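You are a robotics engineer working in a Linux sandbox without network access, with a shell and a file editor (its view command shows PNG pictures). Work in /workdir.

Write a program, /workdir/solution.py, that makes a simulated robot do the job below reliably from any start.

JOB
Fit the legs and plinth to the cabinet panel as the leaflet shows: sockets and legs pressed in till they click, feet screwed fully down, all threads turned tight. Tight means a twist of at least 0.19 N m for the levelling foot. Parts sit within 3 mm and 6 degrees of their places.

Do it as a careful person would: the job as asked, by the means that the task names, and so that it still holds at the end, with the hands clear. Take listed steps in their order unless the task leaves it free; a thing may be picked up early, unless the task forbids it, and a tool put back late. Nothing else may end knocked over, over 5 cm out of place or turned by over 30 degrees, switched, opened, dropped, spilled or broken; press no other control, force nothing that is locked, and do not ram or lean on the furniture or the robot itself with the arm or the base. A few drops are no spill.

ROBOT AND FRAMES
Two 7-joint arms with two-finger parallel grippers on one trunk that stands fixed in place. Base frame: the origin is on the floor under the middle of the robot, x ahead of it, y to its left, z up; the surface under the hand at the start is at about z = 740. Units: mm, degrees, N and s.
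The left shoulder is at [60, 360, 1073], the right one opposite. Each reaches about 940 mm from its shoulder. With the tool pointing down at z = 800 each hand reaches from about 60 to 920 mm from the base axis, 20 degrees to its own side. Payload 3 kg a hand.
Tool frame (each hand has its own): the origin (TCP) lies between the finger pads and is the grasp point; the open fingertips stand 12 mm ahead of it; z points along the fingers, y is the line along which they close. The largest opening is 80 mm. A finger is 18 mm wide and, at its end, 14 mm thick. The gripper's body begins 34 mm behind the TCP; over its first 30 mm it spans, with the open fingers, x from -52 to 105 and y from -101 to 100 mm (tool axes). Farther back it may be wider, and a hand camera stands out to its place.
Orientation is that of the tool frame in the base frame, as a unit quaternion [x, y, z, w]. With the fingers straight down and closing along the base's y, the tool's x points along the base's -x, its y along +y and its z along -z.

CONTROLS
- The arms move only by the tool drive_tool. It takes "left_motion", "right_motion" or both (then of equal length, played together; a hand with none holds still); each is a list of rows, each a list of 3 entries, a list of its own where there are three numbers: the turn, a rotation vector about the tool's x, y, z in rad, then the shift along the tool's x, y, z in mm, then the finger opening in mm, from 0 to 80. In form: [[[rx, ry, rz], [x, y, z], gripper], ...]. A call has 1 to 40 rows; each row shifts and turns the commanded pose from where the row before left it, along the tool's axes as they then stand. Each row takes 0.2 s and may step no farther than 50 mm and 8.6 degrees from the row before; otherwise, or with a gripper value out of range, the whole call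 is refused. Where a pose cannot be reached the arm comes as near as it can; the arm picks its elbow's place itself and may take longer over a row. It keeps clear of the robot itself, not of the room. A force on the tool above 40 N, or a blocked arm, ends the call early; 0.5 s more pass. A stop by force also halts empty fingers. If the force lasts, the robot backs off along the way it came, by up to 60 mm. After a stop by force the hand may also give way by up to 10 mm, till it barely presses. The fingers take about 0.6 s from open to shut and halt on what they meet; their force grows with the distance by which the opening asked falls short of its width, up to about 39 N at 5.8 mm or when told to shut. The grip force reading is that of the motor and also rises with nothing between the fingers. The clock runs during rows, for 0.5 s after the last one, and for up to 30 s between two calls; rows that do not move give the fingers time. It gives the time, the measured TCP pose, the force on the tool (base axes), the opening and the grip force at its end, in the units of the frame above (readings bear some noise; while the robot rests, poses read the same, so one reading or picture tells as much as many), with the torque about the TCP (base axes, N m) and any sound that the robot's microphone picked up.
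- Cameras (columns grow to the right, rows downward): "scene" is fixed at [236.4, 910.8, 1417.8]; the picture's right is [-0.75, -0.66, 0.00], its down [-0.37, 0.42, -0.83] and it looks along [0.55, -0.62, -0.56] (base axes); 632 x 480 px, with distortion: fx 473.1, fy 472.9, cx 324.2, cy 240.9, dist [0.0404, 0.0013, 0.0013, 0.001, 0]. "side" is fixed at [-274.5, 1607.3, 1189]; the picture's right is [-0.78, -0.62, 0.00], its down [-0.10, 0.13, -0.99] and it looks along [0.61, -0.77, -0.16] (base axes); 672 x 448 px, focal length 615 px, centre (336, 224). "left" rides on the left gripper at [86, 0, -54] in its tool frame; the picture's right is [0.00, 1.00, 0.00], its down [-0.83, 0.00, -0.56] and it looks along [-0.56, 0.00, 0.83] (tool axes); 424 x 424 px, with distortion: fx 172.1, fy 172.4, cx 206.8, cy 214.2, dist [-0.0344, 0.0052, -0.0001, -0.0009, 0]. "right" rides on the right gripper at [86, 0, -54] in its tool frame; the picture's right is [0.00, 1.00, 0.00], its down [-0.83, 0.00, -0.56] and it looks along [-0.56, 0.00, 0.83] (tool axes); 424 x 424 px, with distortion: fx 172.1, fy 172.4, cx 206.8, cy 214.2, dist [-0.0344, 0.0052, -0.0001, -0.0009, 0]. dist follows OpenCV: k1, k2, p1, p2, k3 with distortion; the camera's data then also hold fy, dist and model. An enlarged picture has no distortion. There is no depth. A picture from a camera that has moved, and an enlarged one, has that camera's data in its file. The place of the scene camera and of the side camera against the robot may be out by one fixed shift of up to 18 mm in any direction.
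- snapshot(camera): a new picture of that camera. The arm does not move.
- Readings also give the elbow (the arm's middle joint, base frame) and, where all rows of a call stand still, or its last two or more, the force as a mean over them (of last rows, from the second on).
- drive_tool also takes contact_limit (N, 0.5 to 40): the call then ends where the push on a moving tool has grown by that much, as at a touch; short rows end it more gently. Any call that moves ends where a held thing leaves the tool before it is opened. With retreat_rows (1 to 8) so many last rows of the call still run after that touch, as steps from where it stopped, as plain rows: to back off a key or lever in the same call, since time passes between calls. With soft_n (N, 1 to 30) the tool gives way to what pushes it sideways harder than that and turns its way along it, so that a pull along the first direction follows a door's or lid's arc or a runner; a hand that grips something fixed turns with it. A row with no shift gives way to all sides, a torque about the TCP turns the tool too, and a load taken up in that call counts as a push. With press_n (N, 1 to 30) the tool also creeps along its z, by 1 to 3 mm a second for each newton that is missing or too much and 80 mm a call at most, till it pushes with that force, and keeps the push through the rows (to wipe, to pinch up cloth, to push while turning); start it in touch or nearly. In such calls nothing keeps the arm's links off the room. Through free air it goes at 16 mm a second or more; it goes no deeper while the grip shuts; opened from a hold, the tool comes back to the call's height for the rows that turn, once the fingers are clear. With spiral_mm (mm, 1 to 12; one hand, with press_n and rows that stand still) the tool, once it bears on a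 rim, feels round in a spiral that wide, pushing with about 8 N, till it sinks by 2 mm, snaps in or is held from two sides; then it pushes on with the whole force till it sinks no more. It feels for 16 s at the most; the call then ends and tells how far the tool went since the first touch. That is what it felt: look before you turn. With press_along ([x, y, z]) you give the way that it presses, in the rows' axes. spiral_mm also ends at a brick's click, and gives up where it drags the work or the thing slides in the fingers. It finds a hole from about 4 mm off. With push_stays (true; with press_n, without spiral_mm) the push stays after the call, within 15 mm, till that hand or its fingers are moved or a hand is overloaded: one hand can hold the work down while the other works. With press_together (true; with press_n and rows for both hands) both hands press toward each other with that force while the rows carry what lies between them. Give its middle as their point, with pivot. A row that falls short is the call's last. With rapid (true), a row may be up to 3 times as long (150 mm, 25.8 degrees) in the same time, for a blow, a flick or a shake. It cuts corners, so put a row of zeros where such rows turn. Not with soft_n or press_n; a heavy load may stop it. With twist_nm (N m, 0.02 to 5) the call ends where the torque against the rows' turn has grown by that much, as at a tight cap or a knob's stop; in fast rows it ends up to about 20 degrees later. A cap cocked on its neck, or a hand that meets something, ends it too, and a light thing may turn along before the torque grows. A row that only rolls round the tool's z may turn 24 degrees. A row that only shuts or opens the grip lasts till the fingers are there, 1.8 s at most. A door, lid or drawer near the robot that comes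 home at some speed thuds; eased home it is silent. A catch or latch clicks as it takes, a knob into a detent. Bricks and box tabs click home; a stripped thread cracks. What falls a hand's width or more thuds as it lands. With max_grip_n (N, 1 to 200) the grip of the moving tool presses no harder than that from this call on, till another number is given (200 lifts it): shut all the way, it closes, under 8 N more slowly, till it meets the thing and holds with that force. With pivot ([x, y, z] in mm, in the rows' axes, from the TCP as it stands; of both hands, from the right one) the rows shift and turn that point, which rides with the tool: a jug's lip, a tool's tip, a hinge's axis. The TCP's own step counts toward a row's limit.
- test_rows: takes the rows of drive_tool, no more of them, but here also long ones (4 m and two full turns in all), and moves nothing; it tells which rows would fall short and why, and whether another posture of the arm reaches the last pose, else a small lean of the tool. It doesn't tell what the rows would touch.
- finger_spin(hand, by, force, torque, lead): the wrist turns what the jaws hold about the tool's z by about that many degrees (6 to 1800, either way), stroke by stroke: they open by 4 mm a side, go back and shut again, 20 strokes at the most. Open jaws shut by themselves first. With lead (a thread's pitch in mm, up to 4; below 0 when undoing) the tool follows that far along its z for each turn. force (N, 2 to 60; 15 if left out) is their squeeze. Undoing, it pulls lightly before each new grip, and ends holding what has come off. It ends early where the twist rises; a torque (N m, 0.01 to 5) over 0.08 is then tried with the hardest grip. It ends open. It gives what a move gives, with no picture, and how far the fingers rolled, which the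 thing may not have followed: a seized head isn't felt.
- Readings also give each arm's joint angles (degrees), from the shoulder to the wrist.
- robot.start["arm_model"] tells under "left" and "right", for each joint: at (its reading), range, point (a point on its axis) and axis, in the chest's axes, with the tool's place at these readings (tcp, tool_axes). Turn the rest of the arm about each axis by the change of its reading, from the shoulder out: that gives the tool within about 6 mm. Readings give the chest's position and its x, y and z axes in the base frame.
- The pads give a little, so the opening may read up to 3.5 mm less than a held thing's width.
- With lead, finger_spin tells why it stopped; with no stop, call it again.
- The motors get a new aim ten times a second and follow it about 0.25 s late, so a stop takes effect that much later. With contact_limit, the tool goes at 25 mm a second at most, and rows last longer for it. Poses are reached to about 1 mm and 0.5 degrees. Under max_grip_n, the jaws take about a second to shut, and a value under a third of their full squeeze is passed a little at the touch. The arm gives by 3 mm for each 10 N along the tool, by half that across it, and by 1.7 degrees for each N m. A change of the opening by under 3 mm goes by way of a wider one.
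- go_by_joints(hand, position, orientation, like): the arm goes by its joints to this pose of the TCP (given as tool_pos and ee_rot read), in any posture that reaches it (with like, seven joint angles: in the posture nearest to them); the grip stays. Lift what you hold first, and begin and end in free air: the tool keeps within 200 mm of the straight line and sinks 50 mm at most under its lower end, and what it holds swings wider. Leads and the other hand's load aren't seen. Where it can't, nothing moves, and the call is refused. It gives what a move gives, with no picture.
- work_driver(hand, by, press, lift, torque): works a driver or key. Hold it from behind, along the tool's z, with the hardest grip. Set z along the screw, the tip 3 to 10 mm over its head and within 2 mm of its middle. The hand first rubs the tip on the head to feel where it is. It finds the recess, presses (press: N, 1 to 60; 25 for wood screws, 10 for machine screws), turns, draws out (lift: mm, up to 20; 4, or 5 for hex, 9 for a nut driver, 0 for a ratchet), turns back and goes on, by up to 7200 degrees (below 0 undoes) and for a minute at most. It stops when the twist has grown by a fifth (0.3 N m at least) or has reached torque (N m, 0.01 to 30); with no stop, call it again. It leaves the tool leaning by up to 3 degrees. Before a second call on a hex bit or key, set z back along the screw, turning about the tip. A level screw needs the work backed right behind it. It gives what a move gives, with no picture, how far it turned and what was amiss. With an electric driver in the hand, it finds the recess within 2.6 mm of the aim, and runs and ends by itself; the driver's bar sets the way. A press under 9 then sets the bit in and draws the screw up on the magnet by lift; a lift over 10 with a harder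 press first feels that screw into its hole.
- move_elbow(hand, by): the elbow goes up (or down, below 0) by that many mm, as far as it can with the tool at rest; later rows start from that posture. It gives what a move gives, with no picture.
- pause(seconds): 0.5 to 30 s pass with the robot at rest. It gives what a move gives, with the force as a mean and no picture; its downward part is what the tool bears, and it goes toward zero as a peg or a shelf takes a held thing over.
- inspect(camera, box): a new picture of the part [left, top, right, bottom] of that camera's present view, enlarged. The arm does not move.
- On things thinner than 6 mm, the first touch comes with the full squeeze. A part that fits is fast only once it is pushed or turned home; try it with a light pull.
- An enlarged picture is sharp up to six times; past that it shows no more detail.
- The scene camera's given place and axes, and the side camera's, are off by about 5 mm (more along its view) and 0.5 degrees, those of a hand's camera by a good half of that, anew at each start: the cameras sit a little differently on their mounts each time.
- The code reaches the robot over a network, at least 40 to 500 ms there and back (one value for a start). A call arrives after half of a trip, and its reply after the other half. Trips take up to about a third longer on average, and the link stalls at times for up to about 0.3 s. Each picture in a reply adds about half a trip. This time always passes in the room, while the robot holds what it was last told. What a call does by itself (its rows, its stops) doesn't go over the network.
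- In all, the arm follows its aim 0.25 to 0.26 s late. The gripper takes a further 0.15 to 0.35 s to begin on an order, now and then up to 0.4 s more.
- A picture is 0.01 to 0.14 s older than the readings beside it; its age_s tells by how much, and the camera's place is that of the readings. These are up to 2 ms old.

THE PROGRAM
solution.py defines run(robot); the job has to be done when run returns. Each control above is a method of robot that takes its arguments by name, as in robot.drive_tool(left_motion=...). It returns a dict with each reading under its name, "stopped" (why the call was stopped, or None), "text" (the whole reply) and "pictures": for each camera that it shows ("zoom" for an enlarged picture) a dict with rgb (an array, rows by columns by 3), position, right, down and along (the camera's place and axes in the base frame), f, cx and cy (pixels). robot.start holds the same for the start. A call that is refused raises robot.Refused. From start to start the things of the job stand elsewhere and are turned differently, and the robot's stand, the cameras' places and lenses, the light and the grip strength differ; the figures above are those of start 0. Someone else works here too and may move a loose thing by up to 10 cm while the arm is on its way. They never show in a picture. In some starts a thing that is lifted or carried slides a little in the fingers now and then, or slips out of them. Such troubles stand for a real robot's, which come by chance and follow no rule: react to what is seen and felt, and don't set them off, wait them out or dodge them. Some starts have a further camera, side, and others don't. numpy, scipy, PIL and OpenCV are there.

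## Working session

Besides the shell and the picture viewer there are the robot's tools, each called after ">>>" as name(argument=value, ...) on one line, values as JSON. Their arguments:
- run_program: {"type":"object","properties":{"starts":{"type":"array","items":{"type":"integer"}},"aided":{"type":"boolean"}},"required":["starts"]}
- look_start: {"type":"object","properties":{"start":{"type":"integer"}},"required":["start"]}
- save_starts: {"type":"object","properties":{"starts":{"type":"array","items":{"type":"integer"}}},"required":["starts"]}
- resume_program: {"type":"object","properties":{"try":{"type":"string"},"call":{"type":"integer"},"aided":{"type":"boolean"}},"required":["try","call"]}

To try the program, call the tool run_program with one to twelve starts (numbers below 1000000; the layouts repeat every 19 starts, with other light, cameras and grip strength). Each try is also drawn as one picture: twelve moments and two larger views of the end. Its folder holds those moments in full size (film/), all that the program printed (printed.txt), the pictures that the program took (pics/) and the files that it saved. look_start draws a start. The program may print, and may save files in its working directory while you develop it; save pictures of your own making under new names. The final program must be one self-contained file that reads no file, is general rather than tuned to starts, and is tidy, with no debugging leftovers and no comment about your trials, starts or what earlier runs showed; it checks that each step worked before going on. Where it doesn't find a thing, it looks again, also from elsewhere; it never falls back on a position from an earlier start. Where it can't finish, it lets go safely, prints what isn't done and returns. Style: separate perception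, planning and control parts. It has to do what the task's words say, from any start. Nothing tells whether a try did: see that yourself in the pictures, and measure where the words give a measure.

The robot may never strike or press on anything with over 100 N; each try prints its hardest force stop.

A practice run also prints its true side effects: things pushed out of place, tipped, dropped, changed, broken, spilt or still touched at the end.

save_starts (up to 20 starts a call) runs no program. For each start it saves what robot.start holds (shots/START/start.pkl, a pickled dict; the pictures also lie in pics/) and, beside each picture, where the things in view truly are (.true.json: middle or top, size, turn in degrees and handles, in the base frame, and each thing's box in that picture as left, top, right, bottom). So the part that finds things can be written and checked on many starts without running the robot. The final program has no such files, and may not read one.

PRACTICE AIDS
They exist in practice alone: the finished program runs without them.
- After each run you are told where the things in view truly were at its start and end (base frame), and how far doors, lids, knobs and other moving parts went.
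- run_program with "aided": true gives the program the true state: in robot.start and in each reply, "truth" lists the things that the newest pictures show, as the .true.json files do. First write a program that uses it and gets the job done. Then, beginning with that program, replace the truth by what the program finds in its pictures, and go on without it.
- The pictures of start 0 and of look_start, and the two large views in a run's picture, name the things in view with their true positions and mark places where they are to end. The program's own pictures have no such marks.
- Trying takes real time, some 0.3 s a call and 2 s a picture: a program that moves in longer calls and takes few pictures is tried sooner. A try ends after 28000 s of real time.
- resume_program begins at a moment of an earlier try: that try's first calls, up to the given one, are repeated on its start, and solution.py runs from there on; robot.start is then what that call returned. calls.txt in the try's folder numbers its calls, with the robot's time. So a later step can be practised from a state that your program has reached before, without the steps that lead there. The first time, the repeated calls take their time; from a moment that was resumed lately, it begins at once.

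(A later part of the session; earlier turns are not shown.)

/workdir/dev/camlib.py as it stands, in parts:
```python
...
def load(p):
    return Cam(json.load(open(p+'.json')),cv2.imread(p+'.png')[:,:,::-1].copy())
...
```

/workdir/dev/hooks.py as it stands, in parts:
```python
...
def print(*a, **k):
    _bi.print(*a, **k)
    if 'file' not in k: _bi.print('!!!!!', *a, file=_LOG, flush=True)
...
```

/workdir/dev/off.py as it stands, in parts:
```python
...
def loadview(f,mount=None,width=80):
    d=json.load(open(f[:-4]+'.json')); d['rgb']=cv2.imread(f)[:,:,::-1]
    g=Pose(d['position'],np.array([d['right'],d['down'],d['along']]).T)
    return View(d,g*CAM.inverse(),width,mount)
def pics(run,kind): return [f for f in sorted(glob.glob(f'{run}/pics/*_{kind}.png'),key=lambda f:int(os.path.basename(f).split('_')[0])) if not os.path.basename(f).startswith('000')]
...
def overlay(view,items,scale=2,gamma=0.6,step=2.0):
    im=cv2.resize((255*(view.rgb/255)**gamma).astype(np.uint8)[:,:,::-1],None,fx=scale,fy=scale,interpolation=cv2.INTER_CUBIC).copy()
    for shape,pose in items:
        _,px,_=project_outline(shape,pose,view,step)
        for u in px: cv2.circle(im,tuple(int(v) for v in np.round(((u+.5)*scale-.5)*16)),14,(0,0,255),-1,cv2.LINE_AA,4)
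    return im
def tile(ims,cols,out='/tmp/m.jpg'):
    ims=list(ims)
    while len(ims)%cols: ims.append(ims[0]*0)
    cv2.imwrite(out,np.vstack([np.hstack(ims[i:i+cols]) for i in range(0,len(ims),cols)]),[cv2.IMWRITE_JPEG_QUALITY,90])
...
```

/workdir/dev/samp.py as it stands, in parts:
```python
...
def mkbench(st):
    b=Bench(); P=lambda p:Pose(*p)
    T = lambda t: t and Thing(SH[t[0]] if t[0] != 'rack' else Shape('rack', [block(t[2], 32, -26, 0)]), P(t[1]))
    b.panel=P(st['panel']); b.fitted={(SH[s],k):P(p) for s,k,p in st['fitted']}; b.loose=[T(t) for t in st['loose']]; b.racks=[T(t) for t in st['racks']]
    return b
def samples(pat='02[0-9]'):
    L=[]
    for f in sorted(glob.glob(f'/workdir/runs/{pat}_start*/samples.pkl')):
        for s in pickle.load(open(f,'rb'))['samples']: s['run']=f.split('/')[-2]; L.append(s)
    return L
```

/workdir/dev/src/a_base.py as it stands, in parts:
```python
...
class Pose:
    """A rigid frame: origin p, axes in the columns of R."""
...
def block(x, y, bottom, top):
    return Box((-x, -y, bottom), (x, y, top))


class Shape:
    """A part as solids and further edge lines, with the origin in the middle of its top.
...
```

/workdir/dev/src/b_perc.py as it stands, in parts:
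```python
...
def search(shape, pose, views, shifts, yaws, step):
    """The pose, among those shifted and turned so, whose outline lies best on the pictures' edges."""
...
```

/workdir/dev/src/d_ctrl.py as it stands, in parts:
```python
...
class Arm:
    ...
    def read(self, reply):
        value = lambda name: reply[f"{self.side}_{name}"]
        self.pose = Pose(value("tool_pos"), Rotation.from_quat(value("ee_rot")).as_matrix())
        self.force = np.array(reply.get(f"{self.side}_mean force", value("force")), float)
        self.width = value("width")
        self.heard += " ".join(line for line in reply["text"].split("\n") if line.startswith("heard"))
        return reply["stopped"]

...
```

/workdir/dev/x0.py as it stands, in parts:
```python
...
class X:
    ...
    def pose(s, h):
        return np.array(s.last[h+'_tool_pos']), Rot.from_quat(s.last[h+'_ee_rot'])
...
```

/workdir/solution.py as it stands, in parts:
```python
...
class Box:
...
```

```bash
cd /workdir; cat dev/hooks.py dev/build.py dev/ed.py dev/samp.py dev/t_free.py dev/off.py dev/x_drop.py dev/plansim.py
```

```text
# ---------------- development hooks ----------------
import time as _time, pickle as _pickle, traceback as _tb
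np.set_printoptions(suppress=True, precision=2, linewidth=250)
_LOG = open('log.txt', 'w'); _S = dict(n=0, clock=0, truth=[], job=None, k=0)
def _log(*a): print(*a, file=_LOG, flush=True)
class _Robot:
    def __init__(s, r): s.r = r; s.start = r.start; s.Refused = r.Refused
    def __getattr__(s, name):
        def call(**k):
            r = getattr(s.r, name)(**k); _S['n'] += 1; _S['clock'] = r.get('clock', _S['clock']); _S['reply'] = r
            if r.get('truth') and name in ('snapshot', 'inspect'): _S['truth'] = r['truth']
            if name == 'finger_spin': _log('   spin', r['stopped'], [l for l in r['text'].split('\n') if l.startswith(('fingers', 'strokes', 'heard'))], r['left_tool_pos'])
            return r
        return call
_drive = Arm.drive
def _d(self, poses, **k):
    _S['drv'] = 1
    try: return _drive(self, poses, **k)
    finally:
        r = _S['reply']; g = poses[-1]; y, l = attitude(g)
        _log(f"{_S['n']:4d} {self.side[0]} n{len(poses)} {g.p.round(1)} y{y:.0f} l{np.linalg.norm(l):.1f} e{(self.pose.p - g.p).round(1)} a{self.pose.angle_to(g):.1f} F{self.force.round(1)} w{self.width}", *k.values(), (r['stopped'] or '').replace('the force on the tool changed by as much as was asked','CONTACT').replace('stopped in ','').split(';')[0][:70], *[l for l in r['text'].split('\n') if l.startswith('heard')])
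Arm.drive = _d
def _true(shape, pose):
    n = {'leg': 'tube', 'panel': 'panel', 'plinth': 'cabinet plinth'}.get(shape.name, shape.name)
    T = [t for t in _S['truth'] if n in t['name']]
    if not T: return ''
    c = pose({'clip': [8, 0, -9], 'plinth': [0, 3, -70], 'panel': [0, 0, -9]}.get(shape.name, -UP * SPECS[shape].length / 2 if shape in SPECS else np.zeros(3)))
    t = min(T, key=lambda t: np.linalg.norm(c - t['centre']))
    return f"est-true {c - t['centre']} yaw {wrap(pose.yaw - t['yaw'], 90):.1f} truetilt {t['tilt']}"
def _wrapfit(name):
    f = globals()[name]
    def g(shape, guess, views, *a, **k):
        p, q = f(shape, guess, views, *a, **k)
        if not _S.get('quiet'):
            _log(f"{_S['n']:4d}   {name} {shape.name} {p.p} d{p.p - guess.p} yaw{p.yaw:.1f} dang{p.angle_to(guess):.1f} tilt{p.tilt:.1f} q{q:.2f}", _true(shape, p))
            vs = views if isinstance(views, list) else [views]
            _pickle.dump(dict(n=_S['n'], shape=shape.name, guess=(guess.p, guess.R), pose=(p.p, p.R), q=q, cam=(vs[-1].camera.p, vs[-1].camera.R), screens=[(s.name, x.p, x.R) for s, x in vs[-1].screens], width=_S["job"].left.width if _S["job"] else 80), _FITS); _FITS.flush()
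        return p, q
    globals()[name] = g
_FITS = open('fits.pkl', 'wb')
_wrapfit('locate'); _wrapfit('locate_held')
_wp = Job.watch_plinth
def _w(self, g):
    p = _wp(self, g); _log('   watch', p.p, p.p - g.p, Rotation.from_matrix(p.R @ g.R.T).as_rotvec(degrees=True), _true(PLINTH, p)); return p
Job.watch_plinth = _w
def _quiet(name):
    f = globals()[name]
    def g(*a, **k):
        _S['quiet'] = True
        try: return f(*a, **k)
        finally: _S['quiet'] = False
    globals()[name] = g
_quiet('sight_holes')
_cal = calibrate
def calibrate(*a):
    m, p, e = _cal(*a); _log('   calibrate', len(a[1]), m.p, Rotation.from_matrix(m.R).as_rotvec(degrees=True), p.p, round(p.yaw, 2), round(e, 2)); return m, p, e
_steps = Job.steps
def _state(job):
    P = lambda p: (p.p, p.R); T = lambda t: t and (t.shape.name, P(t.pose), t.shape.solids[0].high[0] if t.shape.name == 'rack' else 0); b = job.bench
    return dict(panel=b.panel and P(b.panel), fitted=[(s.name, k, P(p)) for (s, k), p in b.fitted.items()], loose=[T(t) for t in b.loose], racks=[T(t) for t in b.racks],
                arms={a.side: (P(a.aim), P(a.mount), a.opening, T(a.load)) for a in (job.left, job.right)}, n=_S['n'])
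def _st(self):
    _S['job'] = self
    if _RESUME: _restore(self, _RESUME)
    for name, step in _steps(self):
        if _RESUME and _RESUME['step']:
            if name != _RESUME['step']: continue
            _RESUME['step'] = None
        if name == _STOP: return
        yield name, step
_att = Job.attempt
def _at(self, name, step):
    _log('=====', name, 'call', _S['n'], 'clock', _S['clock'], 'cpu', round(_time.process_time()))
    _pickle.dump((name, _state(self)), _STATES); _STATES.flush()
    return _att(self, name, step)
Job.attempt = _at
_STATES = open('states.pkl', 'wb')
Job.steps = _st
def _restore(job, st):
    SH = {s.name: s for s in SPECS}; P = lambda p: Pose(*p); b = job.bench
    T = lambda t: t and Thing(SH[t[0]] if t[0] != 'rack' else Shape('rack', [block(t[2], 32, -26, 0)]), P(t[1]))
    _S['n'] = st['n'] + 2
    b.panel = P(st['panel']); b.fitted = {(SH[s], k): P(p) for s, k, p in st['fitted']}; b.loose = [T(t) for t in st['loose']]; b.racks = [T(t) for t in st['racks']]
    for a in (job.left, job.right):
        aim, m, a.opening, load = st['arms'][a.side]; a.aim, a.mount, a.load = P(aim), P(m), T(load)
def _truth():
    r = _S['robot'].r.snapshot(camera='scene'); _S['n'] += 1
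    _log('   TRUTH', *[f"{t['name'].split()[-1]}{[int(c) for c in t['centre']]}y{t['yaw']:.0f}t{t['tilt']:.0f}".replace(' ', '') for t in r.get('truth', [])])
_sa = Job.survey_again
def _wd(self):
    _truth(); _sa(self)
Job.survey_again = _wd
import builtins as _bi
def print(*a, **k):
    _bi.print(*a, **k)
    if 'file' not in k: _bi.print('!!!!!', *a, file=_LOG, flush=True)
_ts = Job.take_stock
def _tsw(self, *a):
    _ts(self, *a); _log('   stock', *[f"{t.shape.name}{t.pose.p.round().astype(int)}y{t.pose.yaw:.0f}" for t in self.bench.loose])
Job.take_stock = _tsw
_run = run
def run(robot):
    _S['robot'] = _Robot(robot)
    try: _run(_S['robot'])
    except Exception: _log(_tb.format_exc()); _bi.print(_tb.format_exc()[-150:])
    _log('END call', _S['n'], 'clock', _S['clock'], 'cpu', round(_time.process_time()))
"""build.py [final] | [stop=NAME] [resume=RUN:STEP] [extra=FILE]"""
import sys,glob,pickle,base64
src=''.join(open(f).read() for f in sorted(glob.glob('/workdir/dev/src/[a-y]_*.py')))
o=dict(a.split('=',1) for a in sys.argv[1:] if '=' in a)
if 'final' not in sys.argv:
    res='None'
    if 'resume' in o:
        run,step=o['resume'].split(':'); f=open(f'/workdir/runs/{run}/states.pkl','rb')
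        while True:
            name,st=pickle.load(f)
            if name==step: break
        st['step']=step; print('resume at call',st['n'])
        res='__import__("pickle").loads(__import__("base64").b64decode(%r))'%base64.b64encode(pickle.dumps(st))
    if 'extra' in o: src+='\n'+open(o['extra']).read()
    src+=f'\n_STOP={o.get("stop")!r}\n_RESUME={res}\n'+open('/workdir/dev/hooks.py').read()
open('/workdir/solution.py','w').write(src); compile(src,'s','exec')
def sub(p,a,b):
    s=open(p).read(); assert s.count(a)==1,(p,a,s.count(a)); open(p,'w').write(s.replace(a,b))
def between(p,a,b,new):
    s=open(p).read(); i=s.index(a); j=s.index(b,i) if b else len(s); open(p,'w').write(s[:i]+new+s[j:])
A,B,C,D,E=[f'/workdir/dev/src/{n}.py' for n in 'a_base b_perc c_plan d_ctrl e_job'.split()]
H='/workdir/dev/hooks.py'
exec(open('/workdir/dev/off.py').read())
import pickle
SH={s.name:s for s in SPECS}
def mkview(r):
    R=r['cam'][1]; v=View(dict(rgb=r['rgb'],position=r['cam'][0],right=R[:,0],down=R[:,1],along=R[:,2],f=r['focal'][0],fy=r['focal'][1],cx=r['centre'][0],cy=r['centre'][1],dist=r['dist']),Pose(*r['tool']),r['width'])
    return v
def mkbench(st):
    b=Bench(); P=lambda p:Pose(*p)
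    T = lambda t: t and Thing(SH[t[0]] if t[0] != 'rack' else Shape('rack', [block(t[2], 32, -26, 0)]), P(t[1]))
    b.panel=P(st['panel']); b.fitted={(SH[s],k):P(p) for s,k,p in st['fitted']}; b.loose=[T(t) for t in st['loose']]; b.racks=[T(t) for t in st['racks']]
    return b
def samples(pat='02[0-9]'):
    L=[]
    for f in sorted(glob.glob(f'/workdir/runs/{pat}_start*/samples.pkl')):
        for s in pickle.load(open(f,'rb'))['samples']: s['run']=f.split('/')[-2]; L.append(s)
    return L
exec(open('/workdir/dev/samp.py').read())
from multiprocessing import Pool
S=samples(sys.argv[1] if len(sys.argv)>1 else '02[0-9]')
def one(i):
    s=S[i]; b=mkbench(s['state']); shape=SH[s['shape']]; views=[mkview(r) for r in s['views']]
    for v in views: v.screens+=[(t.shape,t.pose) for t in b.obstacles(*b.racks) if t.shape is not PANEL]
    t0=time.process_time(); T=Tumbled(shape,views,b.floor); pose,q=T.find(s['target']); t=s['truth']
    c=pose({'clip':[8,0,-9]}.get(shape.name,-UP*SPECS[shape].length/2))
    ims=[cv2.resize(overlay(v,[(shape.whole,pose)],1,.55,2.5),(250,250),interpolation=cv2.INTER_AREA) for v in views[:2]]
    cv2.putText(ims[0],str(i),(3,18),0,.6,(255,0,0),2)
    return f"{i} {shape.name} err{(c-t['centre']).round(1)} tilt {pose.tilt:.1f}/{t['tilt']} dyaw {wrap(pose.yaw-t['yaw'],180):.0f} q{q:.2f} mis{T.misfit(pose(T.middle)[None],pose.R[None])[0]:.2f} {time.process_time()-t0:.0f}s",ims
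if __name__=='__main__':
    idx=[int(a) for a in sys.argv[2:]] or range(len(S))
    with Pool(os.cpu_count()) as p: R=p.map(one,idx)
    for r,_ in R: print(r)
    tile([im for _,ims in R for im in ims][:48],8)
import sys,glob,json,os,time
import numpy as np, cv2
np.set_printoptions(suppress=True,precision=2,linewidth=200)
_src=''.join(open(f).read() for f in sorted(glob.glob('/workdir/dev/src/[a-y]_*.py')))
exec(compile(_src,'sol','exec'),globals())
CAM=Pose([86,0,-54],np.array([[0,1,0],[-.827,0,-.562],[-.562,0,.827]]).T)
def loadview(f,mount=None,width=80):
    d=json.load(open(f[:-4]+'.json')); d['rgb']=cv2.imread(f)[:,:,::-1]
    g=Pose(d['position'],np.array([d['right'],d['down'],d['along']]).T)
    return View(d,g*CAM.inverse(),width,mount)
def pics(run,kind): return [f for f in sorted(glob.glob(f'{run}/pics/*_{kind}.png'),key=lambda f:int(os.path.basename(f).split('_')[0])) if not os.path.basename(f).startswith('000')]
def truth(s):
    seen={}
    for f in glob.glob(f'/workdir/shots/{s%19}/pics/*.true.json'):
        for t in json.load(open(f))['things']: seen[(t['name'],tuple(t['centre']))]=t
    return list(seen.values())
def overlay(view,items,scale=2,gamma=0.6,step=2.0):
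    im=cv2.resize((255*(view.rgb/255)**gamma).astype(np.uint8)[:,:,::-1],None,fx=scale,fy=scale,interpolation=cv2.INTER_CUBIC).copy()
    for shape,pose in items:
        _,px,_=project_outline(shape,pose,view,step)
        for u in px: cv2.circle(im,tuple(int(v) for v in np.round(((u+.5)*scale-.5)*16)),14,(0,0,255),-1,cv2.LINE_AA,4)
    return im
def tile(ims,cols,out='/tmp/m.jpg'):
    ims=list(ims)
    while len(ims)%cols: ims.append(ims[0]*0)
    cv2.imwrite(out,np.vstack([np.hstack(ims[i:i+cols]) for i in range(0,len(ims),cols)]),[cv2.IMWRITE_JPEG_QUALITY,90])
STARTS=(0,1,2,4,5,6,8,11,12,14,15,17)
import pickle as _pk
def _raw(v): return dict(rgb=v.rgb.astype(np.uint8), cam=(v.camera.p, v.camera.R), focal=v.focal, centre=v.centre, dist=v.dist)
def run(robot):
    job = Job(robot); job.survey(); arm, bench = job.left, job.bench
    rng = np.random.default_rng(int(abs(bench.panel.p[0] * 1000 + arm.mount.p[0] * 1e5)))
    out = []
    def alltruth():
        return robot.snapshot(camera='scene')['truth']
    taken = []
    for shape, how in ((SOCKET, 'drop'), (LEG, 'stand'), (SOCKET, 'stand'), (LEG, 'drop'), (FOOT, 'drop'), (CLIP, 'drop'), (SOCKET, 'drop'), (LEG, 'drop'), (FOOT, 'drop')):
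        try:
            ready = [t for t in bench.loose if t.shape is shape and job.grasp_for(arm, t)]
            if not ready: continue
            job.pick(arm, ready[0])
            for _ in range(2000):
                spot = np.array([rng.uniform(610, 840), rng.uniform(-100, 790), 750])
                room = min([t.distance(spot[None])[0] for t in bench.obstacles() if how == 'stand' or t.shape is not PANEL] + [apart(spot, p) - 60 for p in taken])
                if room > (75 if how == 'stand' else 25) and arm.reach.allows(tool_pose(spot + UP * 100, 0), 10): break
            else: job.put_back(arm); continue
            yaw = rng.uniform(-60, 60) + attitude(arm.aim)[0] * 0
            if how == 'stand':
                job.set_down(arm, Pose.level((*spot[:2], bench.table + SPECS[shape].length), yaw) * arm.load.pose.inverse()); bench.loose.pop()
            else:
                tool = tool_pose((*spot[:2], bench.table + SPECS[shape].length + rng.uniform(35, 70)), yaw, leaning(rng.uniform(0, 360), rng.uniform(5, 25)))
                job.travel(arm, tool); job.release(arm, 80, 40)
            arm.opening = 80.0
            job.park(arm); robot.pause(seconds=2)
            name = {'leg': 'tube'}.get(shape.name, shape.name)
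            known = bench.obstacles()
            T = [t for t in robot.snapshot(camera='left')['truth'] + alltruth() if name in t['name'] and all(apart(t['centre'], k.pose.p) > 14 for k in known if k.shape is shape) and all(apart(t['centre'], p) > 5 for p in taken)]
            if not T: _log('lost', shape.name); continue
            t = min(T, key=lambda t: apart(t['centre'], spot)); c = np.array(t['centre'])
            if c[2] < 700: _log('fell off'); continue
            taken.append(c)
            target = c + np.r_[rng.normal(0, 6, 2), 0]; target[2] = bench.table + 20
            outward = bearing(target - arm.reach.shoulder); views = []
            for off in (-80, 0, 80):
                job.travel(arm, viewpoint(arm.reach, target, outward + off, 250, 14))
                r = 95 if shape is LEG else 60
                v = arm.look(target + np.vstack([circle(r, -20, 8), circle(r * .7, 35, 8), [[0, 0, 115 if shape is LEG else 0]]]))
                views.append(dict(_raw(v), tool=(arm.pose.p, arm.pose.R), width=arm.width))
            t2 = [x for x in alltruth() if name in x['name'] and apart(x['centre'], c) < 40]
            t = min(t2, key=lambda x: apart(x['centre'], c)) if t2 else t
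            _log('SAMPLE', shape.name, how, spot.round(), t['centre'], t['yaw'], t['tilt'])
            out.append(dict(shape=shape.name, how=how, truth=t, target=target, views=views, state=_state(job), others=list(taken[:-1])))
        except Failure as e:
            _log('trouble', e); job.withdraw(arm)
    tour = []
    for a in (job.left, job.right):
        a.opening = 80.0
        for place in LOOKOUTS[a.side]:
            job.travel(a, tool_pose(place, 0)); tour.append(dict(_raw(a.look()), tool=(a.pose.p, a.pose.R), width=a.width))
    _pk.dump(dict(samples=out, tour=tour, state=_state(job), truth=alltruth()), open('samples.pkl', 'wb'))
__name__='x'
exec(open('/workdir/dev/t9.py').read())
class FA:
    def __init__(s,side): s.side=side; s.reach=Reach(st,side); s.load=None; s.aim=tool_pose(PARKING[side],0); s.width=80
class Sim(Job):
    def __init__(s,k): s.left,s.right=FA('left'),FA('right'); s.bench=bench_of(k); s.log=[]
    def pick(s,arm,thing,upright=True):
        arm.source=thing.pose
        g=s.grasp_for(arm,thing,upright)
        if g is None: raise Failure('nograsp %s %s'%(thing.shape.name,thing.pose.p))
        s.bench.loose.remove(thing); arm.load=Thing(thing.shape,g.inverse()*thing.pose); arm.aim=g
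        if thing.shape not in (SOCKET,LEG): s.log.append(arm.side[0].upper()+thing.shape.name[0]+desc(g))
    def set_down(s,arm,tool):
        assert arm.reach.allows(tool)
        p=tool*arm.load.pose; s.bench.loose.append(Thing(arm.load.shape,Pose.level(p.p,p.yaw))); arm.load=None; s.log.append('>%d,%d'%tuple(p.p[:2]))
    def all(s):
        b=s.bench; d=plan_drag(L,b,range(4)); res=[Thing(PANEL,p) for p in d.path[::4]+d.path[-1:]]
        for t in d.blockers: s.relay(t,res)
        b.panel=d.path[-1]
        for sh,sts in ((SOCKET,range(4)),(LEG,range(4)),(CLIP,(2,3)),(FOOT,range(4))):
            for k in sts:
                s.fetch(sh); t=tool_for(L,b.seat(sh,k),s.left.load)
                if t is None: raise Failure('noplace %s'%sh.name)
                s.left.load=None; b.mark_fitted(sh,k)
        s.pick(s.right,s.plinth()); t=tool_for(R,b.seat(PLINTH,0),s.right.load); s.log.append('P'+desc(t))
for k in ([int(a) for a in sys.argv[1:]] or range(19)):
    j=Sim(k); t0=time.time()
    try: j.all()
    except Failure as e: j.log.append('FAIL '+str(e))
    print(k,*j.log,round(time.time()-t0))
```

```bash
cd /workdir; grep -l "slipped" runs/*/log.txt | while read f; do echo "== $f"; grep -B5 -A0 "slipped" $f | cut -c1-220 | head -8; grep "TRUTH" $f | head -1 | cut -c1-700; done
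```

```text
== runs/013_start0/log.txt
    stopped = self.drive(poses or [last])
  File "solution.py", line 1418, in _d
    try: return _drive(self, poses, **k)
                ~~~~~~^^^^^^^^^^^^^^^^^^
  File "solution.py", line 975, in drive
    raise Slipped(f"the {self.load.shape.name} slipped out of the fingers")
<run_path>.Slipped: the plinth slipped out of the fingers
== runs/017_start1/log.txt
 370 r n2 [811.8 -24.2 799.6] y24 l11.0 e[-0.1 -0.3  0.7] a0.2 F[1.1 0.6 0.1] w73.9 
 371 r n5 [815.8 -22.4 777. ] y24 l11.0 e[-0.1  0.6  0.2] a0.2 F[-0.2  0.1  0.4] w73.9 6 
 372 r n2 [815.8 -22.4 777. ] y24 l11.0 e[0.2 0.1 0.4] a0.2 F[-0.1  0.  -0.1] w53.2 
 373 r n4 [815.8 -22.4 812. ] y24 l11.0 e[ 1.  -0.1 -0.1] a0.2 F[-1.2  0.3 -0.2] w53.2 
 374 r n9 [635.1 -44.9 822.2] y24 l11.0 e[12.3  2.3  1.8] a0.7 F[-0.3  0.3  1.1] w0.0 row 9 (right hand): the held thing left the tool
!!!!! foot 4: the foot slipped out of the fingers
   TRUTH panel[691, 198, 749]y179t0 clip[795, 127, 797]y-91t0 clip[585, 130, 797]y-90t0 plinth[732, -358, 810]y-90t0 socket[586, 279, 768]y-1t0 tube[795, 135, 830]y-91t0 foot[795, 135, 886]y-105t0 socket[797, 277, 768]y179t0 tube[797, 277, 830]y-90t0 foot[797, 278, 886]y-55t0 socket[795, 135, 768]y179t0 tube[585, 138, 830]y-91t0 foot[772, -104, 762]y111t180 socket[585, 138, 768]y179t0 tube[587, 279, 830]y-91t0 foot[898, -105, 762]y-127t0
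== runs/019_start103/log.txt
 165 l n3 [861.3 430.7 804.7] y90 l3.0 e[-1.1  0.3  0.2] a0.5 F[-0.2 -0.4  0.3] w55.8 
 166 l n5 [862.4 430.8 783.7] y90 l3.0 e[-1.1 -0.4  0.8] a0.3 F[1.2 0.  0.8] w55.8 6 
 167 l n2 [862.4 430.8 783.7] y90 l3.0 e[-1.  -0.4  0.8] a0.4 F[ 0.1 -0.1  1.9] w33.4 
 168 l n4 [862.4 430.8 818.7] y90 l3.0 e[-0.8 -0.3 -0.1] a0.4 F[0.3 0.5 0.3] w33.4 
 169 l n17 [582.1 134.4 865.8] y-1 l0.2 e[189.4 196.3   0.8] a61.0 F[-0.4  0.1  1.5] w0.0 row 9 (left hand): the held thing left the tool heard: thud
!!!!! socket 4: the socket slipped out of the fingers
   TRUTH panel[689,194,749]y179t0 clip[589,-8,749]y-90t0 clip[575,-117,749]y-88t0 plinth[732,-207,816]y-90t0 socket[585,276,768]y-1t0 tube[613,530,806]y-90t0 foot[635,690,762]y-111t0 socket[795,273,768]y179t0 tube[689,530,806]y-90t0 foot[681,-134,762]y-103t0 socket[793,131,767]y179t0 tube[765,530,806]y-90t0 foot[800,-23,762]y-75t0 socket[925,540,763]y55t112 tube[841,530,806]y-90t0 foot[693,-38,762]y-87t0
== runs/019_start107/log.txt
 205 l n3 [689.8 530.6 884.9] y-0 l0.0 e[-0.2 -0.8  2.4] a0.2 F[-0.3  0.6 -0.7] w44.2 
 206 l n2 [689.8 530.6 884.9] y-0 l0.0 e[0.3 0.5 0.4] a0.2 F[ 1.3 -0.2  0.7] w44.2 
 207 l n6 [689.8 530.6 855.9] y-0 l0.0 e[-0.3  0.1 -0.3] a0.2 F[-0.6  0.1  0.3] w44.2 6 
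 208 l n2 [689.8 530.6 855.9] y-0 l0.0 e[-0.2  0.  -0.2] a0.2 F[ 0.  -0.   0.2] w21.2 
 209 l n4 [689.8 530.6 890.9] y-0 l0.0 e[ 1.   0.8 -0.5] a0.2 F[ 0.9 -0.6 -0.1] w0.1 
!!!!! leg 1: the leg slipped out of the fingers
   TRUTH panel[690,196,749]y180t0 clip[635,682,749]y-89t0 clip[606,-17,749]y-93t0 plinth[732,-207,816]y-90t0 socket[794,133,768]y180t0 tube[794,133,830]y-90t0 foot[705,-19,762]y-91t0 socket[796,275,768]y180t0 tube[689,530,807]y-91t0 foot[713,-123,762]y-111t0 socket[586,277,768]y180t0 tube[765,530,806]y-90t0 foot[842,23,762]y-93t0 socket[585,135,768]y180t0 tube[841,530,806]y-90t0 foot[873,-63,762]y-86t0
== runs/019_start111/log.txt
 138 l n3 [862.1 430.5 804.8] y90 l1.5 e[-0.5  0.6  0.7] a0.3 F[-0.4  0.4 -0.1] w55.9 
 139 l n5 [862.7 430.6 783.8] y90 l1.5 e[ 0.2  0.7 -0.2] a0.2 F[-0.4 -0.1  1.1] w55.9 6 
 140 l n2 [862.7 430.6 783.8] y90 l1.5 e[0.1 0.2 0.9] a0.3 F[0.3 0.3 1.8] w33.4 
 141 l n4 [862.7 430.6 818.8] y90 l1.5 e[-0.3  0.   0.1] a0.3 F[-0.1 -0.6  0.3] w33.3 
 142 l n17 [796.9 125.7 864.8] y-3 l0.3 e[18.7 84.4 -0.8] a25.9 F[-0.1 -0.8  0.4] w0.0 row 14 (left hand): the held thing left the tool
!!!!! socket 3: the socket slipped out of the fingers
   TRUTH panel[694,193,749]y178t0 clip[578,-42,749]y-87t0 clip[599,-135,749]y-77t0 plinth[732,-207,816]y-90t0 socket[586,135,768]y-2t1 tube[613,530,806]y-90t0 foot[706,-34,762]y-66t0 socket[802,268,768]y178t0 tube[689,530,806]y-90t0 foot[706,-124,762]y-72t0 socket[592,277,768]y178t0 tube[765,530,806]y-90t0 foot[871,-28,762]y-118t0 socket[920,300,760]y6t180 tube[841,530,806]y-90t0 foot[862,-135,762]y-96t0
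== runs/019_start9/log.txt
 272 l n3 [ 616.6 -108.9  785.5] y-71 l0.0 e[ 0.2  2.3 -0.5] a0.4 F[-0.3 -0.1  0.4] w60.2 
 273 l n3 [ 616.6 -108.9  774.5] y-71 l0.0 e[-1.4  0.4 -0.2] a0.4 F[-0.6 -0.4  0.3] w60.2 
 274 l n4 [ 616.6 -108.9  757.5] y-71 l0.0 e[-0.8  0.5 -0.1] a0.3 F[-0.7 -0.1 -0.1] w60.2 6 
 275 l n2 [ 616.6 -108.9  757.5] y-71 l0.0 e[-0.7  0.6 -0.1] a0.3 F[-0.1 -0.1 -0. ] w40.5 
 276 l n4 [ 616.6 -108.9  792.5] y-71 l0.0 e[ 0.3  0.8 -0. ] a0.4 F[-0.3 -0.3 -0.8] w0.0 row 4 (left hand): the held thing left the tool
!!!!! clip 4: the clip slipped out of the fingers
   TRUTH panel[694,191,749]y179t0 clip[798,119,797]y-92t0 clip[610,-97,749]y-88t0 plinth[732,-207,816]y-90t0 socket[587,131,768]y-1t0 tube[798,126,830]y-92t0 foot[718,-20,762]y-92t0 socket[801,268,768]y179t0 tube[801,268,830]y-92t0 foot[696,-131,762]y-105t0 socket[591,273,768]y179t0 tube[588,131,830]y-92t0 foot[792,-14,762]y-84t0 socket[798,126,768]y179t0 tube[591,273,830]y-92t0 foot[887,-17,762]y-94t0
```

```bash
cd /workdir; ls runs; cat runs/019_start103/printed.txt | head -40; ls runs/019_start103 runs/019_start103/film
```

```text
002_start0
003_start0
004_start0
005_start0
006_start0
007_start9
008_start9
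009_start0
010_start3
010_start9
011_start0
011_start1
011_start11
011_start12
011_start14
011_start15
011_start17
011_start2
011_start4
011_start5
011_start6
011_start8
012_start0
013_start0
014_start0
015_start3
015_start7
016_start3
016_start7
017_start1
017_start12
017_start17
017_start4
017_start6
017_start9
018_start12
019_start101
019_start102
019_start103
019_start104
019_start105
019_start106
019_start107
019_start108
019_start109
019_start110
019_start111
019_start9
020_start0
020_start13
020_start16
020_start18
020_start2
020_start3
020_start5
020_start8
021_start13
022_start13
socket 4: the socket slipped out of the fingers
socket 4: only 0 of 1 parts 'socket' are in sight
socket 4: only 0 of 1 parts 'socket' are in sight
socket 4: the right arm did not get through
Not done: socket 4, leg 3, leg 1, leg 4, leg 2, clip 3, clip 4, foot 3, foot 1, foot 4, foot 2, the plinth
runs/019_start103:
calls.txt
film
film.png
fits.pkl
log.txt
pics
printed.txt
solution.py
states.pkl

runs/019_start103/film:
00_0s.png
01_22s.png
02_55s.png
03_106s.png
04_126s.png
05_157s.png
06_186s.png
07_236s.png
08_278s.png
09_329s.png
10_386s.png
11_430s.png
```

```bash
cd /workdir; ls runs/019_start103/pics | head -60 | tr '\n' ' '; python - <<'E'
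import json,glob
seen={}
for f in glob.glob('/workdir/shots/0/pics/*.true.json'):
    for t in json.load(open(f))['things']: seen[(t['name'],tuple(t['centre']))]=t
for t in seen.values(): print({k:v for k,v in t.items() if k!='box'})
E
```

```text
000_left.json 000_left.png 000_right.json 000_right.png 000_scene.json 000_scene.png 000_side.json 000_side.png 001_left.json 001_left.png 002_right.json 002_right.png 006_left.json 006_left.png 008_left.json 008_left.png 010_left.json 010_left.png 018_left.json 018_left.png 020_left.json 020_left.png 023_left.json 023_left.png 025_left.json 025_left.png 030_right.json 030_right.png 032_right.json 032_right.png 035_right.json 035_right.png 038_right.json 038_right.png 040_right.json 040_right.png 042_right.json 042_right.png 046_zoom.json 046_zoom.png 056_zoom.json 056_zoom.png 057_zoom.json 057_zoom.png 084_zoom.json 084_zoom.png 100_zoom.json 100_zoom.png 114_left.json 114_left.png 116_zoom.json 116_zoom.png 124_zoom.json 124_zoom.png 125_zoom.json 125_zoom.png 157_zoom.json 157_zoom.png 165_zoom.json 165_zoom.png {'name': 'cabinet bottom panel', 'centre': [765.0, 187.0, 749.0], 'size': [300.0, 240.0, 18.0], 'yaw': -80.0, 'tilt': 0, 'foot_top_z': [740.0, 758.0]}
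{'name': 'plinth clip', 'centre': [579.0, -23.0, 749.0], 'size': [58.0, 42.0, 18.0], 'yaw': -91.0, 'tilt': 0, 'foot_top_z': [740.0, 758.0]}
{'name': 'plinth clip', 'centre': [586.0, -149.0, 749.0], 'size': [58.0, 42.0, 18.0], 'yaw': -93.0, 'tilt': 0, 'foot_top_z': [740.0, 758.0]}
{'name': 'cabinet plinth', 'centre': [732.0, -207.0, 816.0], 'size': [18.0, 300.0, 140.0], 'yaw': -90.0, 'tilt': 0, 'foot_top_z': [746.0, 886.0]}
{'name': 'leg socket', 'centre': [611.0, 430.0, 767.0], 'size': [54.0, 54.0, 41.0], 'yaw': -90.0, 'tilt': 0, 'foot_top_z': [747.0, 788.0]}
{'name': 'leg tube', 'centre': [613.0, 530.0, 806.0], 'size': [32.0, 32.0, 123.0], 'yaw': -90.0, 'tilt': 0, 'foot_top_z': [745.0, 868.0]}
{'name': 'levelling foot', 'centre': [697.0, -37.0, 762.0], 'size': [54.0, 54.0, 44.0], 'yaw': -77.0, 'tilt': 0, 'foot_top_z': [740.0, 784.0]}
{'name': 'leg socket', 'centre': [695.0, 430.0, 767.0], 'size': [54.0, 54.0, 41.0], 'yaw': -90.0, 'tilt': 0, 'foot_top_z': [747.0, 788.0]}
{'name': 'leg tube', 'centre': [689.0, 530.0, 806.0], 'size': [32.0, 32.0, 123.0], 'yaw': -90.0, 'tilt': 0, 'foot_top_z': [745.0, 868.0]}
{'name': 'levelling foot', 'centre': [711.0, -141.0, 762.0], 'size': [54.0, 54.0, 44.0], 'yaw': -85.0, 'tilt': 0, 'foot_top_z': [740.0, 784.0]}
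{'name': 'leg socket', 'centre': [779.0, 430.0, 767.0], 'size': [54.0, 54.0, 41.0], 'yaw': -90.0, 'tilt': 0, 'foot_top_z': [747.0, 788.0]}
{'name': 'leg tube', 'centre': [765.0, 530.0, 806.0], 'size': [32.0, 32.0, 123.0], 'yaw': -90.0, 'tilt': 0, 'foot_top_z': [745.0, 868.0]}
{'name': 'levelling foot', 'centre': [842.0, -39.0, 762.0], 'size': [54.0, 54.0, 44.0], 'yaw': -101.0, 'tilt': 0, 'foot_top_z': [740.0, 784.0]}
{'name': 'leg socket', 'centre': [863.0, 430.0, 767.0], 'size': [54.0, 54.0, 41.0], 'yaw': -90.0, 'tilt': 0, 'foot_top_z': [747.0, 788.0]}
{'name': 'leg tube', 'centre': [841.0, 530.0, 806.0], 'size': [32.0, 32.0, 123.0], 'yaw': -90.0, 'tilt': 0, 'foot_top_z': [745.0, 868.0]}
{'name': 'levelling foot', 'centre': [821.0, -125.0, 762.0], 'size': [54.0, 54.0, 44.0], 'yaw': -77.0, 'tilt': 0, 'foot_top_z': [740.0, 784.0]}
```

View /workdir/runs/019_start103/film/11_430s.png

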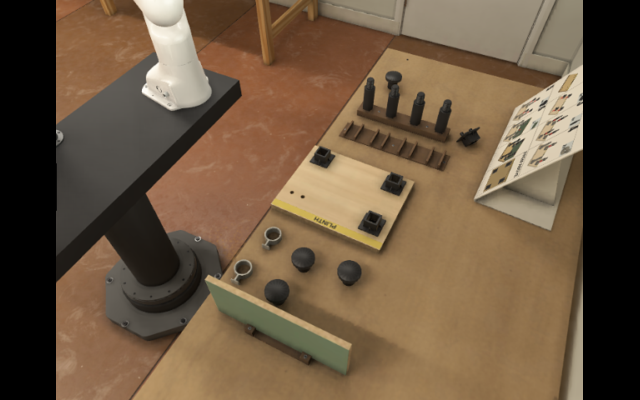

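```bash
cd /workdir; cat > /tmp/a.py <<'E'
exec(open('/workdir/dev/off.py').read())
L=pics('/workdir/runs/019_start103','left'); print([os.path.basename(f) for f in L])
Z=pics('/workdir/runs/019_start103','zoom')
ims=[]
for f in [L[-3],L[-2]]:
    im=cv2.imread(f); ims.append(cv2.resize((255*(im/255)**.6).astype(np.uint8),(800,800),interpolation=cv2.INTER_CUBIC))
tile(ims,2)
E
python /tmp/a.py
```

```text
['001_left.png', '006_left.png', '008_left.png', '010_left.png', '018_left.png', '020_left.png', '023_left.png', '025_left.png', '114_left.png', '203_left.png', '205_left.png', '207_left.png', '209_left.png', '221_left.png', '223_left.png', '225_left.png', '227_left.png', '239_left.png', '241_left.png', '243_left.png', '245_left.png']
```

View /tmp/m.jpg

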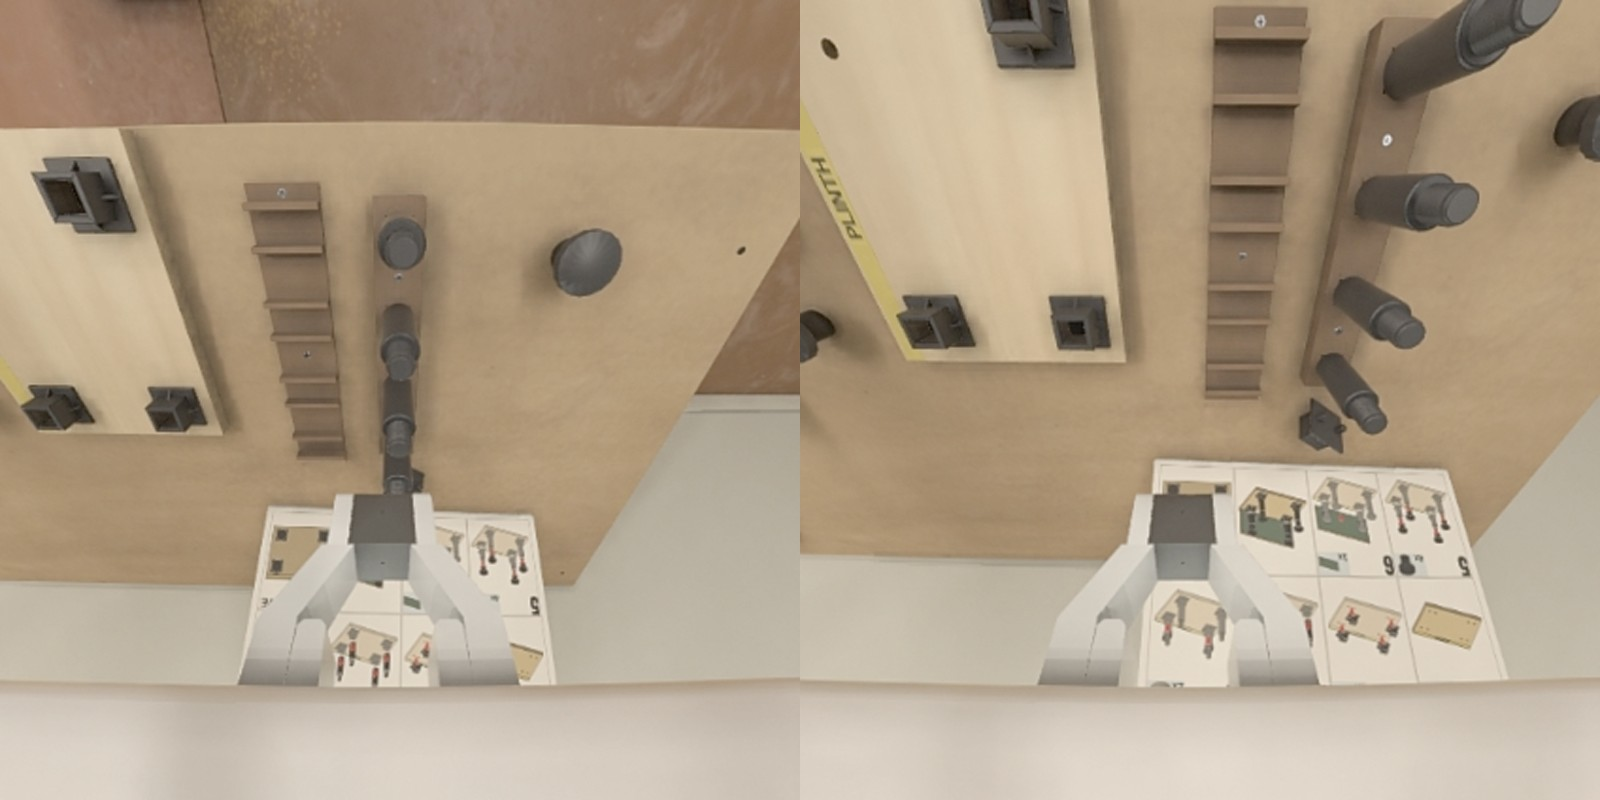

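```bash
cd /workdir; cat > /tmp/a.py <<'E'
exec(open('/workdir/dev/samp.py').read())
f=open('/workdir/runs/019_start103/states.pkl','rb'); sts=[]
try:
    while True: sts.append(pickle.load(f))
except EOFError: pass
st=sts[-1][1]; b=mkbench(st); mount=Pose(*st['arms']['left'][1])
print([(r.pose.p,r.pose.yaw) for r in b.racks], b.table)
L=pics('/workdir/runs/019_start103','left')
V=[loadview(f,mount) for f in L[-4:]]
base=Pose((*b.racks[0].pose.p[:2],740),b.racks[0].pose.R); lb=Pose((*b.racks[1].pose.p[:2],740),b.racks[1].pose.R)
def srack(hx=160,hy=27,t=5,off=18.5,w=2,top=18.5): return Shape('r',[block(hx,hy,0,t)]+[Box((x+s*off-w,-hy,t),(x+s*off+w,hy,top)) for x in (-126,-42,42,126) for s in (-1,1)])
def lrack(hx=146,hy=19,t=25): return Shape('r',[block(hx,hy,0,t)])
def sc(shape,pose): return search(shape,pose,V,np.zeros((1,3)),(0,),1.0)[1]
def fit(fn,pose,p):
    for it in range(3):
        for k in p:
            c=[(sc(fn(**{**p,k:p[k]+d}),pose),p[k]+d) for d in np.arange(-8,8.1,1)/(it+1) if p[k]+d>0.5]
            p[k]=max(c)[1]
    print(p,sc(fn(**p),pose)); return fn(**p)
s=fit(srack,base,dict(hx=160,hy=27,t=5,off=18.5,w=2,top=18.5)); l=fit(lrack,lb,dict(hx=146,hy=19,t=25))
tile([overlay(v,[(s,base),(l,lb)],2,.6,4) for v in V[1:3]],2)
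E
python /tmp/a.py
```

```text
[(array([736.25, 430.08, 765.73]), 0.03812093882812917), (array([726.75, 530.25, 765.73]), 0.12537349686311924), (array([ 732.95, -210.09,  765.73]), -0.05194655446782844)] 739.7255643354786
{'hx': np.float64(159.16666666666666), 'hy': np.float64(32.5), 't': np.float64(2.6666666666666665), 'off': np.float64(17.0), 'w': np.float64(2.5), 'top': np.float64(16.5)} 0.4800110590398891
{'hx': np.float64(140.0), 'hy': np.float64(22.166666666666668), 't': np.float64(22.0)} 0.4293004281502988
```

View /tmp/m.jpg

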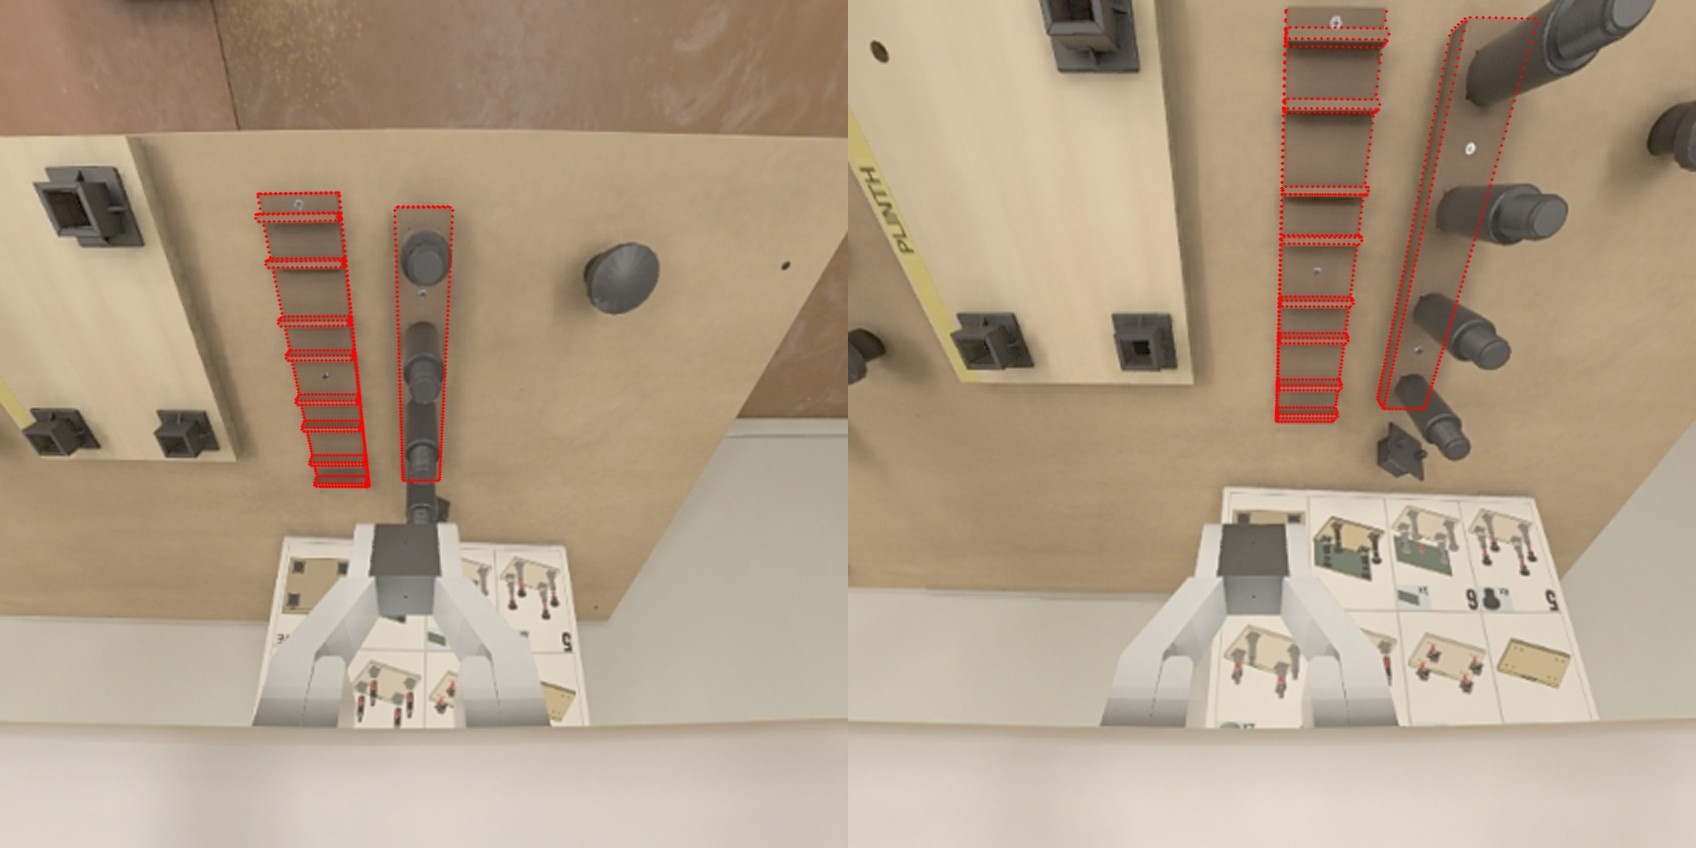

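```bash
cd /workdir; cat > /tmp/a.py <<'E'
exec(open('/workdir/dev/samp.py').read())
S=samples()
for i,s in enumerate(S): print(i,s['run'],s['shape'],s['how'],s['truth']['centre'],s['truth']['yaw'],s['truth']['tilt'])
ims=[]
pick=[0,16]+[i for i,s in enumerate(S) if s['shape']=='socket' and 100<s['truth']['tilt']<130][:1]+[i for i,s in enumerate(S) if s['shape']=='foot' and 60<s['truth']['tilt']<100][:1]
for i in pick:
    for r in S[i]['views']:
        im=r['rgb'][:,:,::-1]; ims.append(cv2.resize((255*(im/255)**.5).astype(np.uint8),(400,400),interpolation=cv2.INTER_CUBIC))
tile([ims[j*3+k] for k in range(3) for j in range(len(pick))],len(pick))
E
python /tmp/a.py
```

```text
0 020_start0 socket drop [814.0, 595.0, 760.0] 118.0 180
1 020_start0 leg stand [649.0, 765.0, 802.0] -63.0 0
2 020_start0 leg drop [854.0, 381.0, 756.0] -87.0 90
3 020_start0 foot drop [741.0, 377.0, 762.0] -54.0 0
4 020_start0 clip drop [640.0, 53.0, 749.0] 96.0 0
5 020_start0 socket drop [662.0, 211.0, 778.0] -151.0 25
6 020_start0 leg drop [681.0, 649.0, 756.0] -90.0 90
7 020_start18 socket drop [828.0, 602.0, 763.0] -59.0 112
8 020_start18 leg stand [622.0, 668.0, 802.0] -30.0 0
9 020_start18 socket stand [751.0, 729.0, 761.0] 130.0 0
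10 020_start18 leg drop [798.0, 241.0, 774.0] -77.0 90
11 020_start18 clip drop [631.0, 220.0, 767.0] -74.0 0
12 020_start18 leg drop [688.0, 142.0, 774.0] 133.0 90
13 020_start2 leg stand [621.0, 758.0, 801.0] -119.0 0
14 020_start2 socket stand [746.0, 656.0, 761.0] 138.0 0
15 020_start2 leg drop [578.0, 61.0, 756.0] -142.0 90
16 020_start2 socket drop [647.0, -54.0, 804.0] 163.0 25
17 020_start2 leg drop [830.0, 316.0, 774.0] 165.0 90
18 020_start5 socket drop [666.0, 342.0, 760.0] 119.0 25
19 020_start5 leg stand [688.0, 696.0, 802.0] -84.0 0
20 020_start5 leg drop [751.0, 279.0, 820.0] -33.0 0
21 020_start5 foot drop [679.0, 86.0, 780.0] -119.0 0
22 020_start5 clip drop [652.0, 226.0, 758.0] 64.0 90
23 020_start5 leg drop [659.0, 31.0, 756.0] 61.0 90
```

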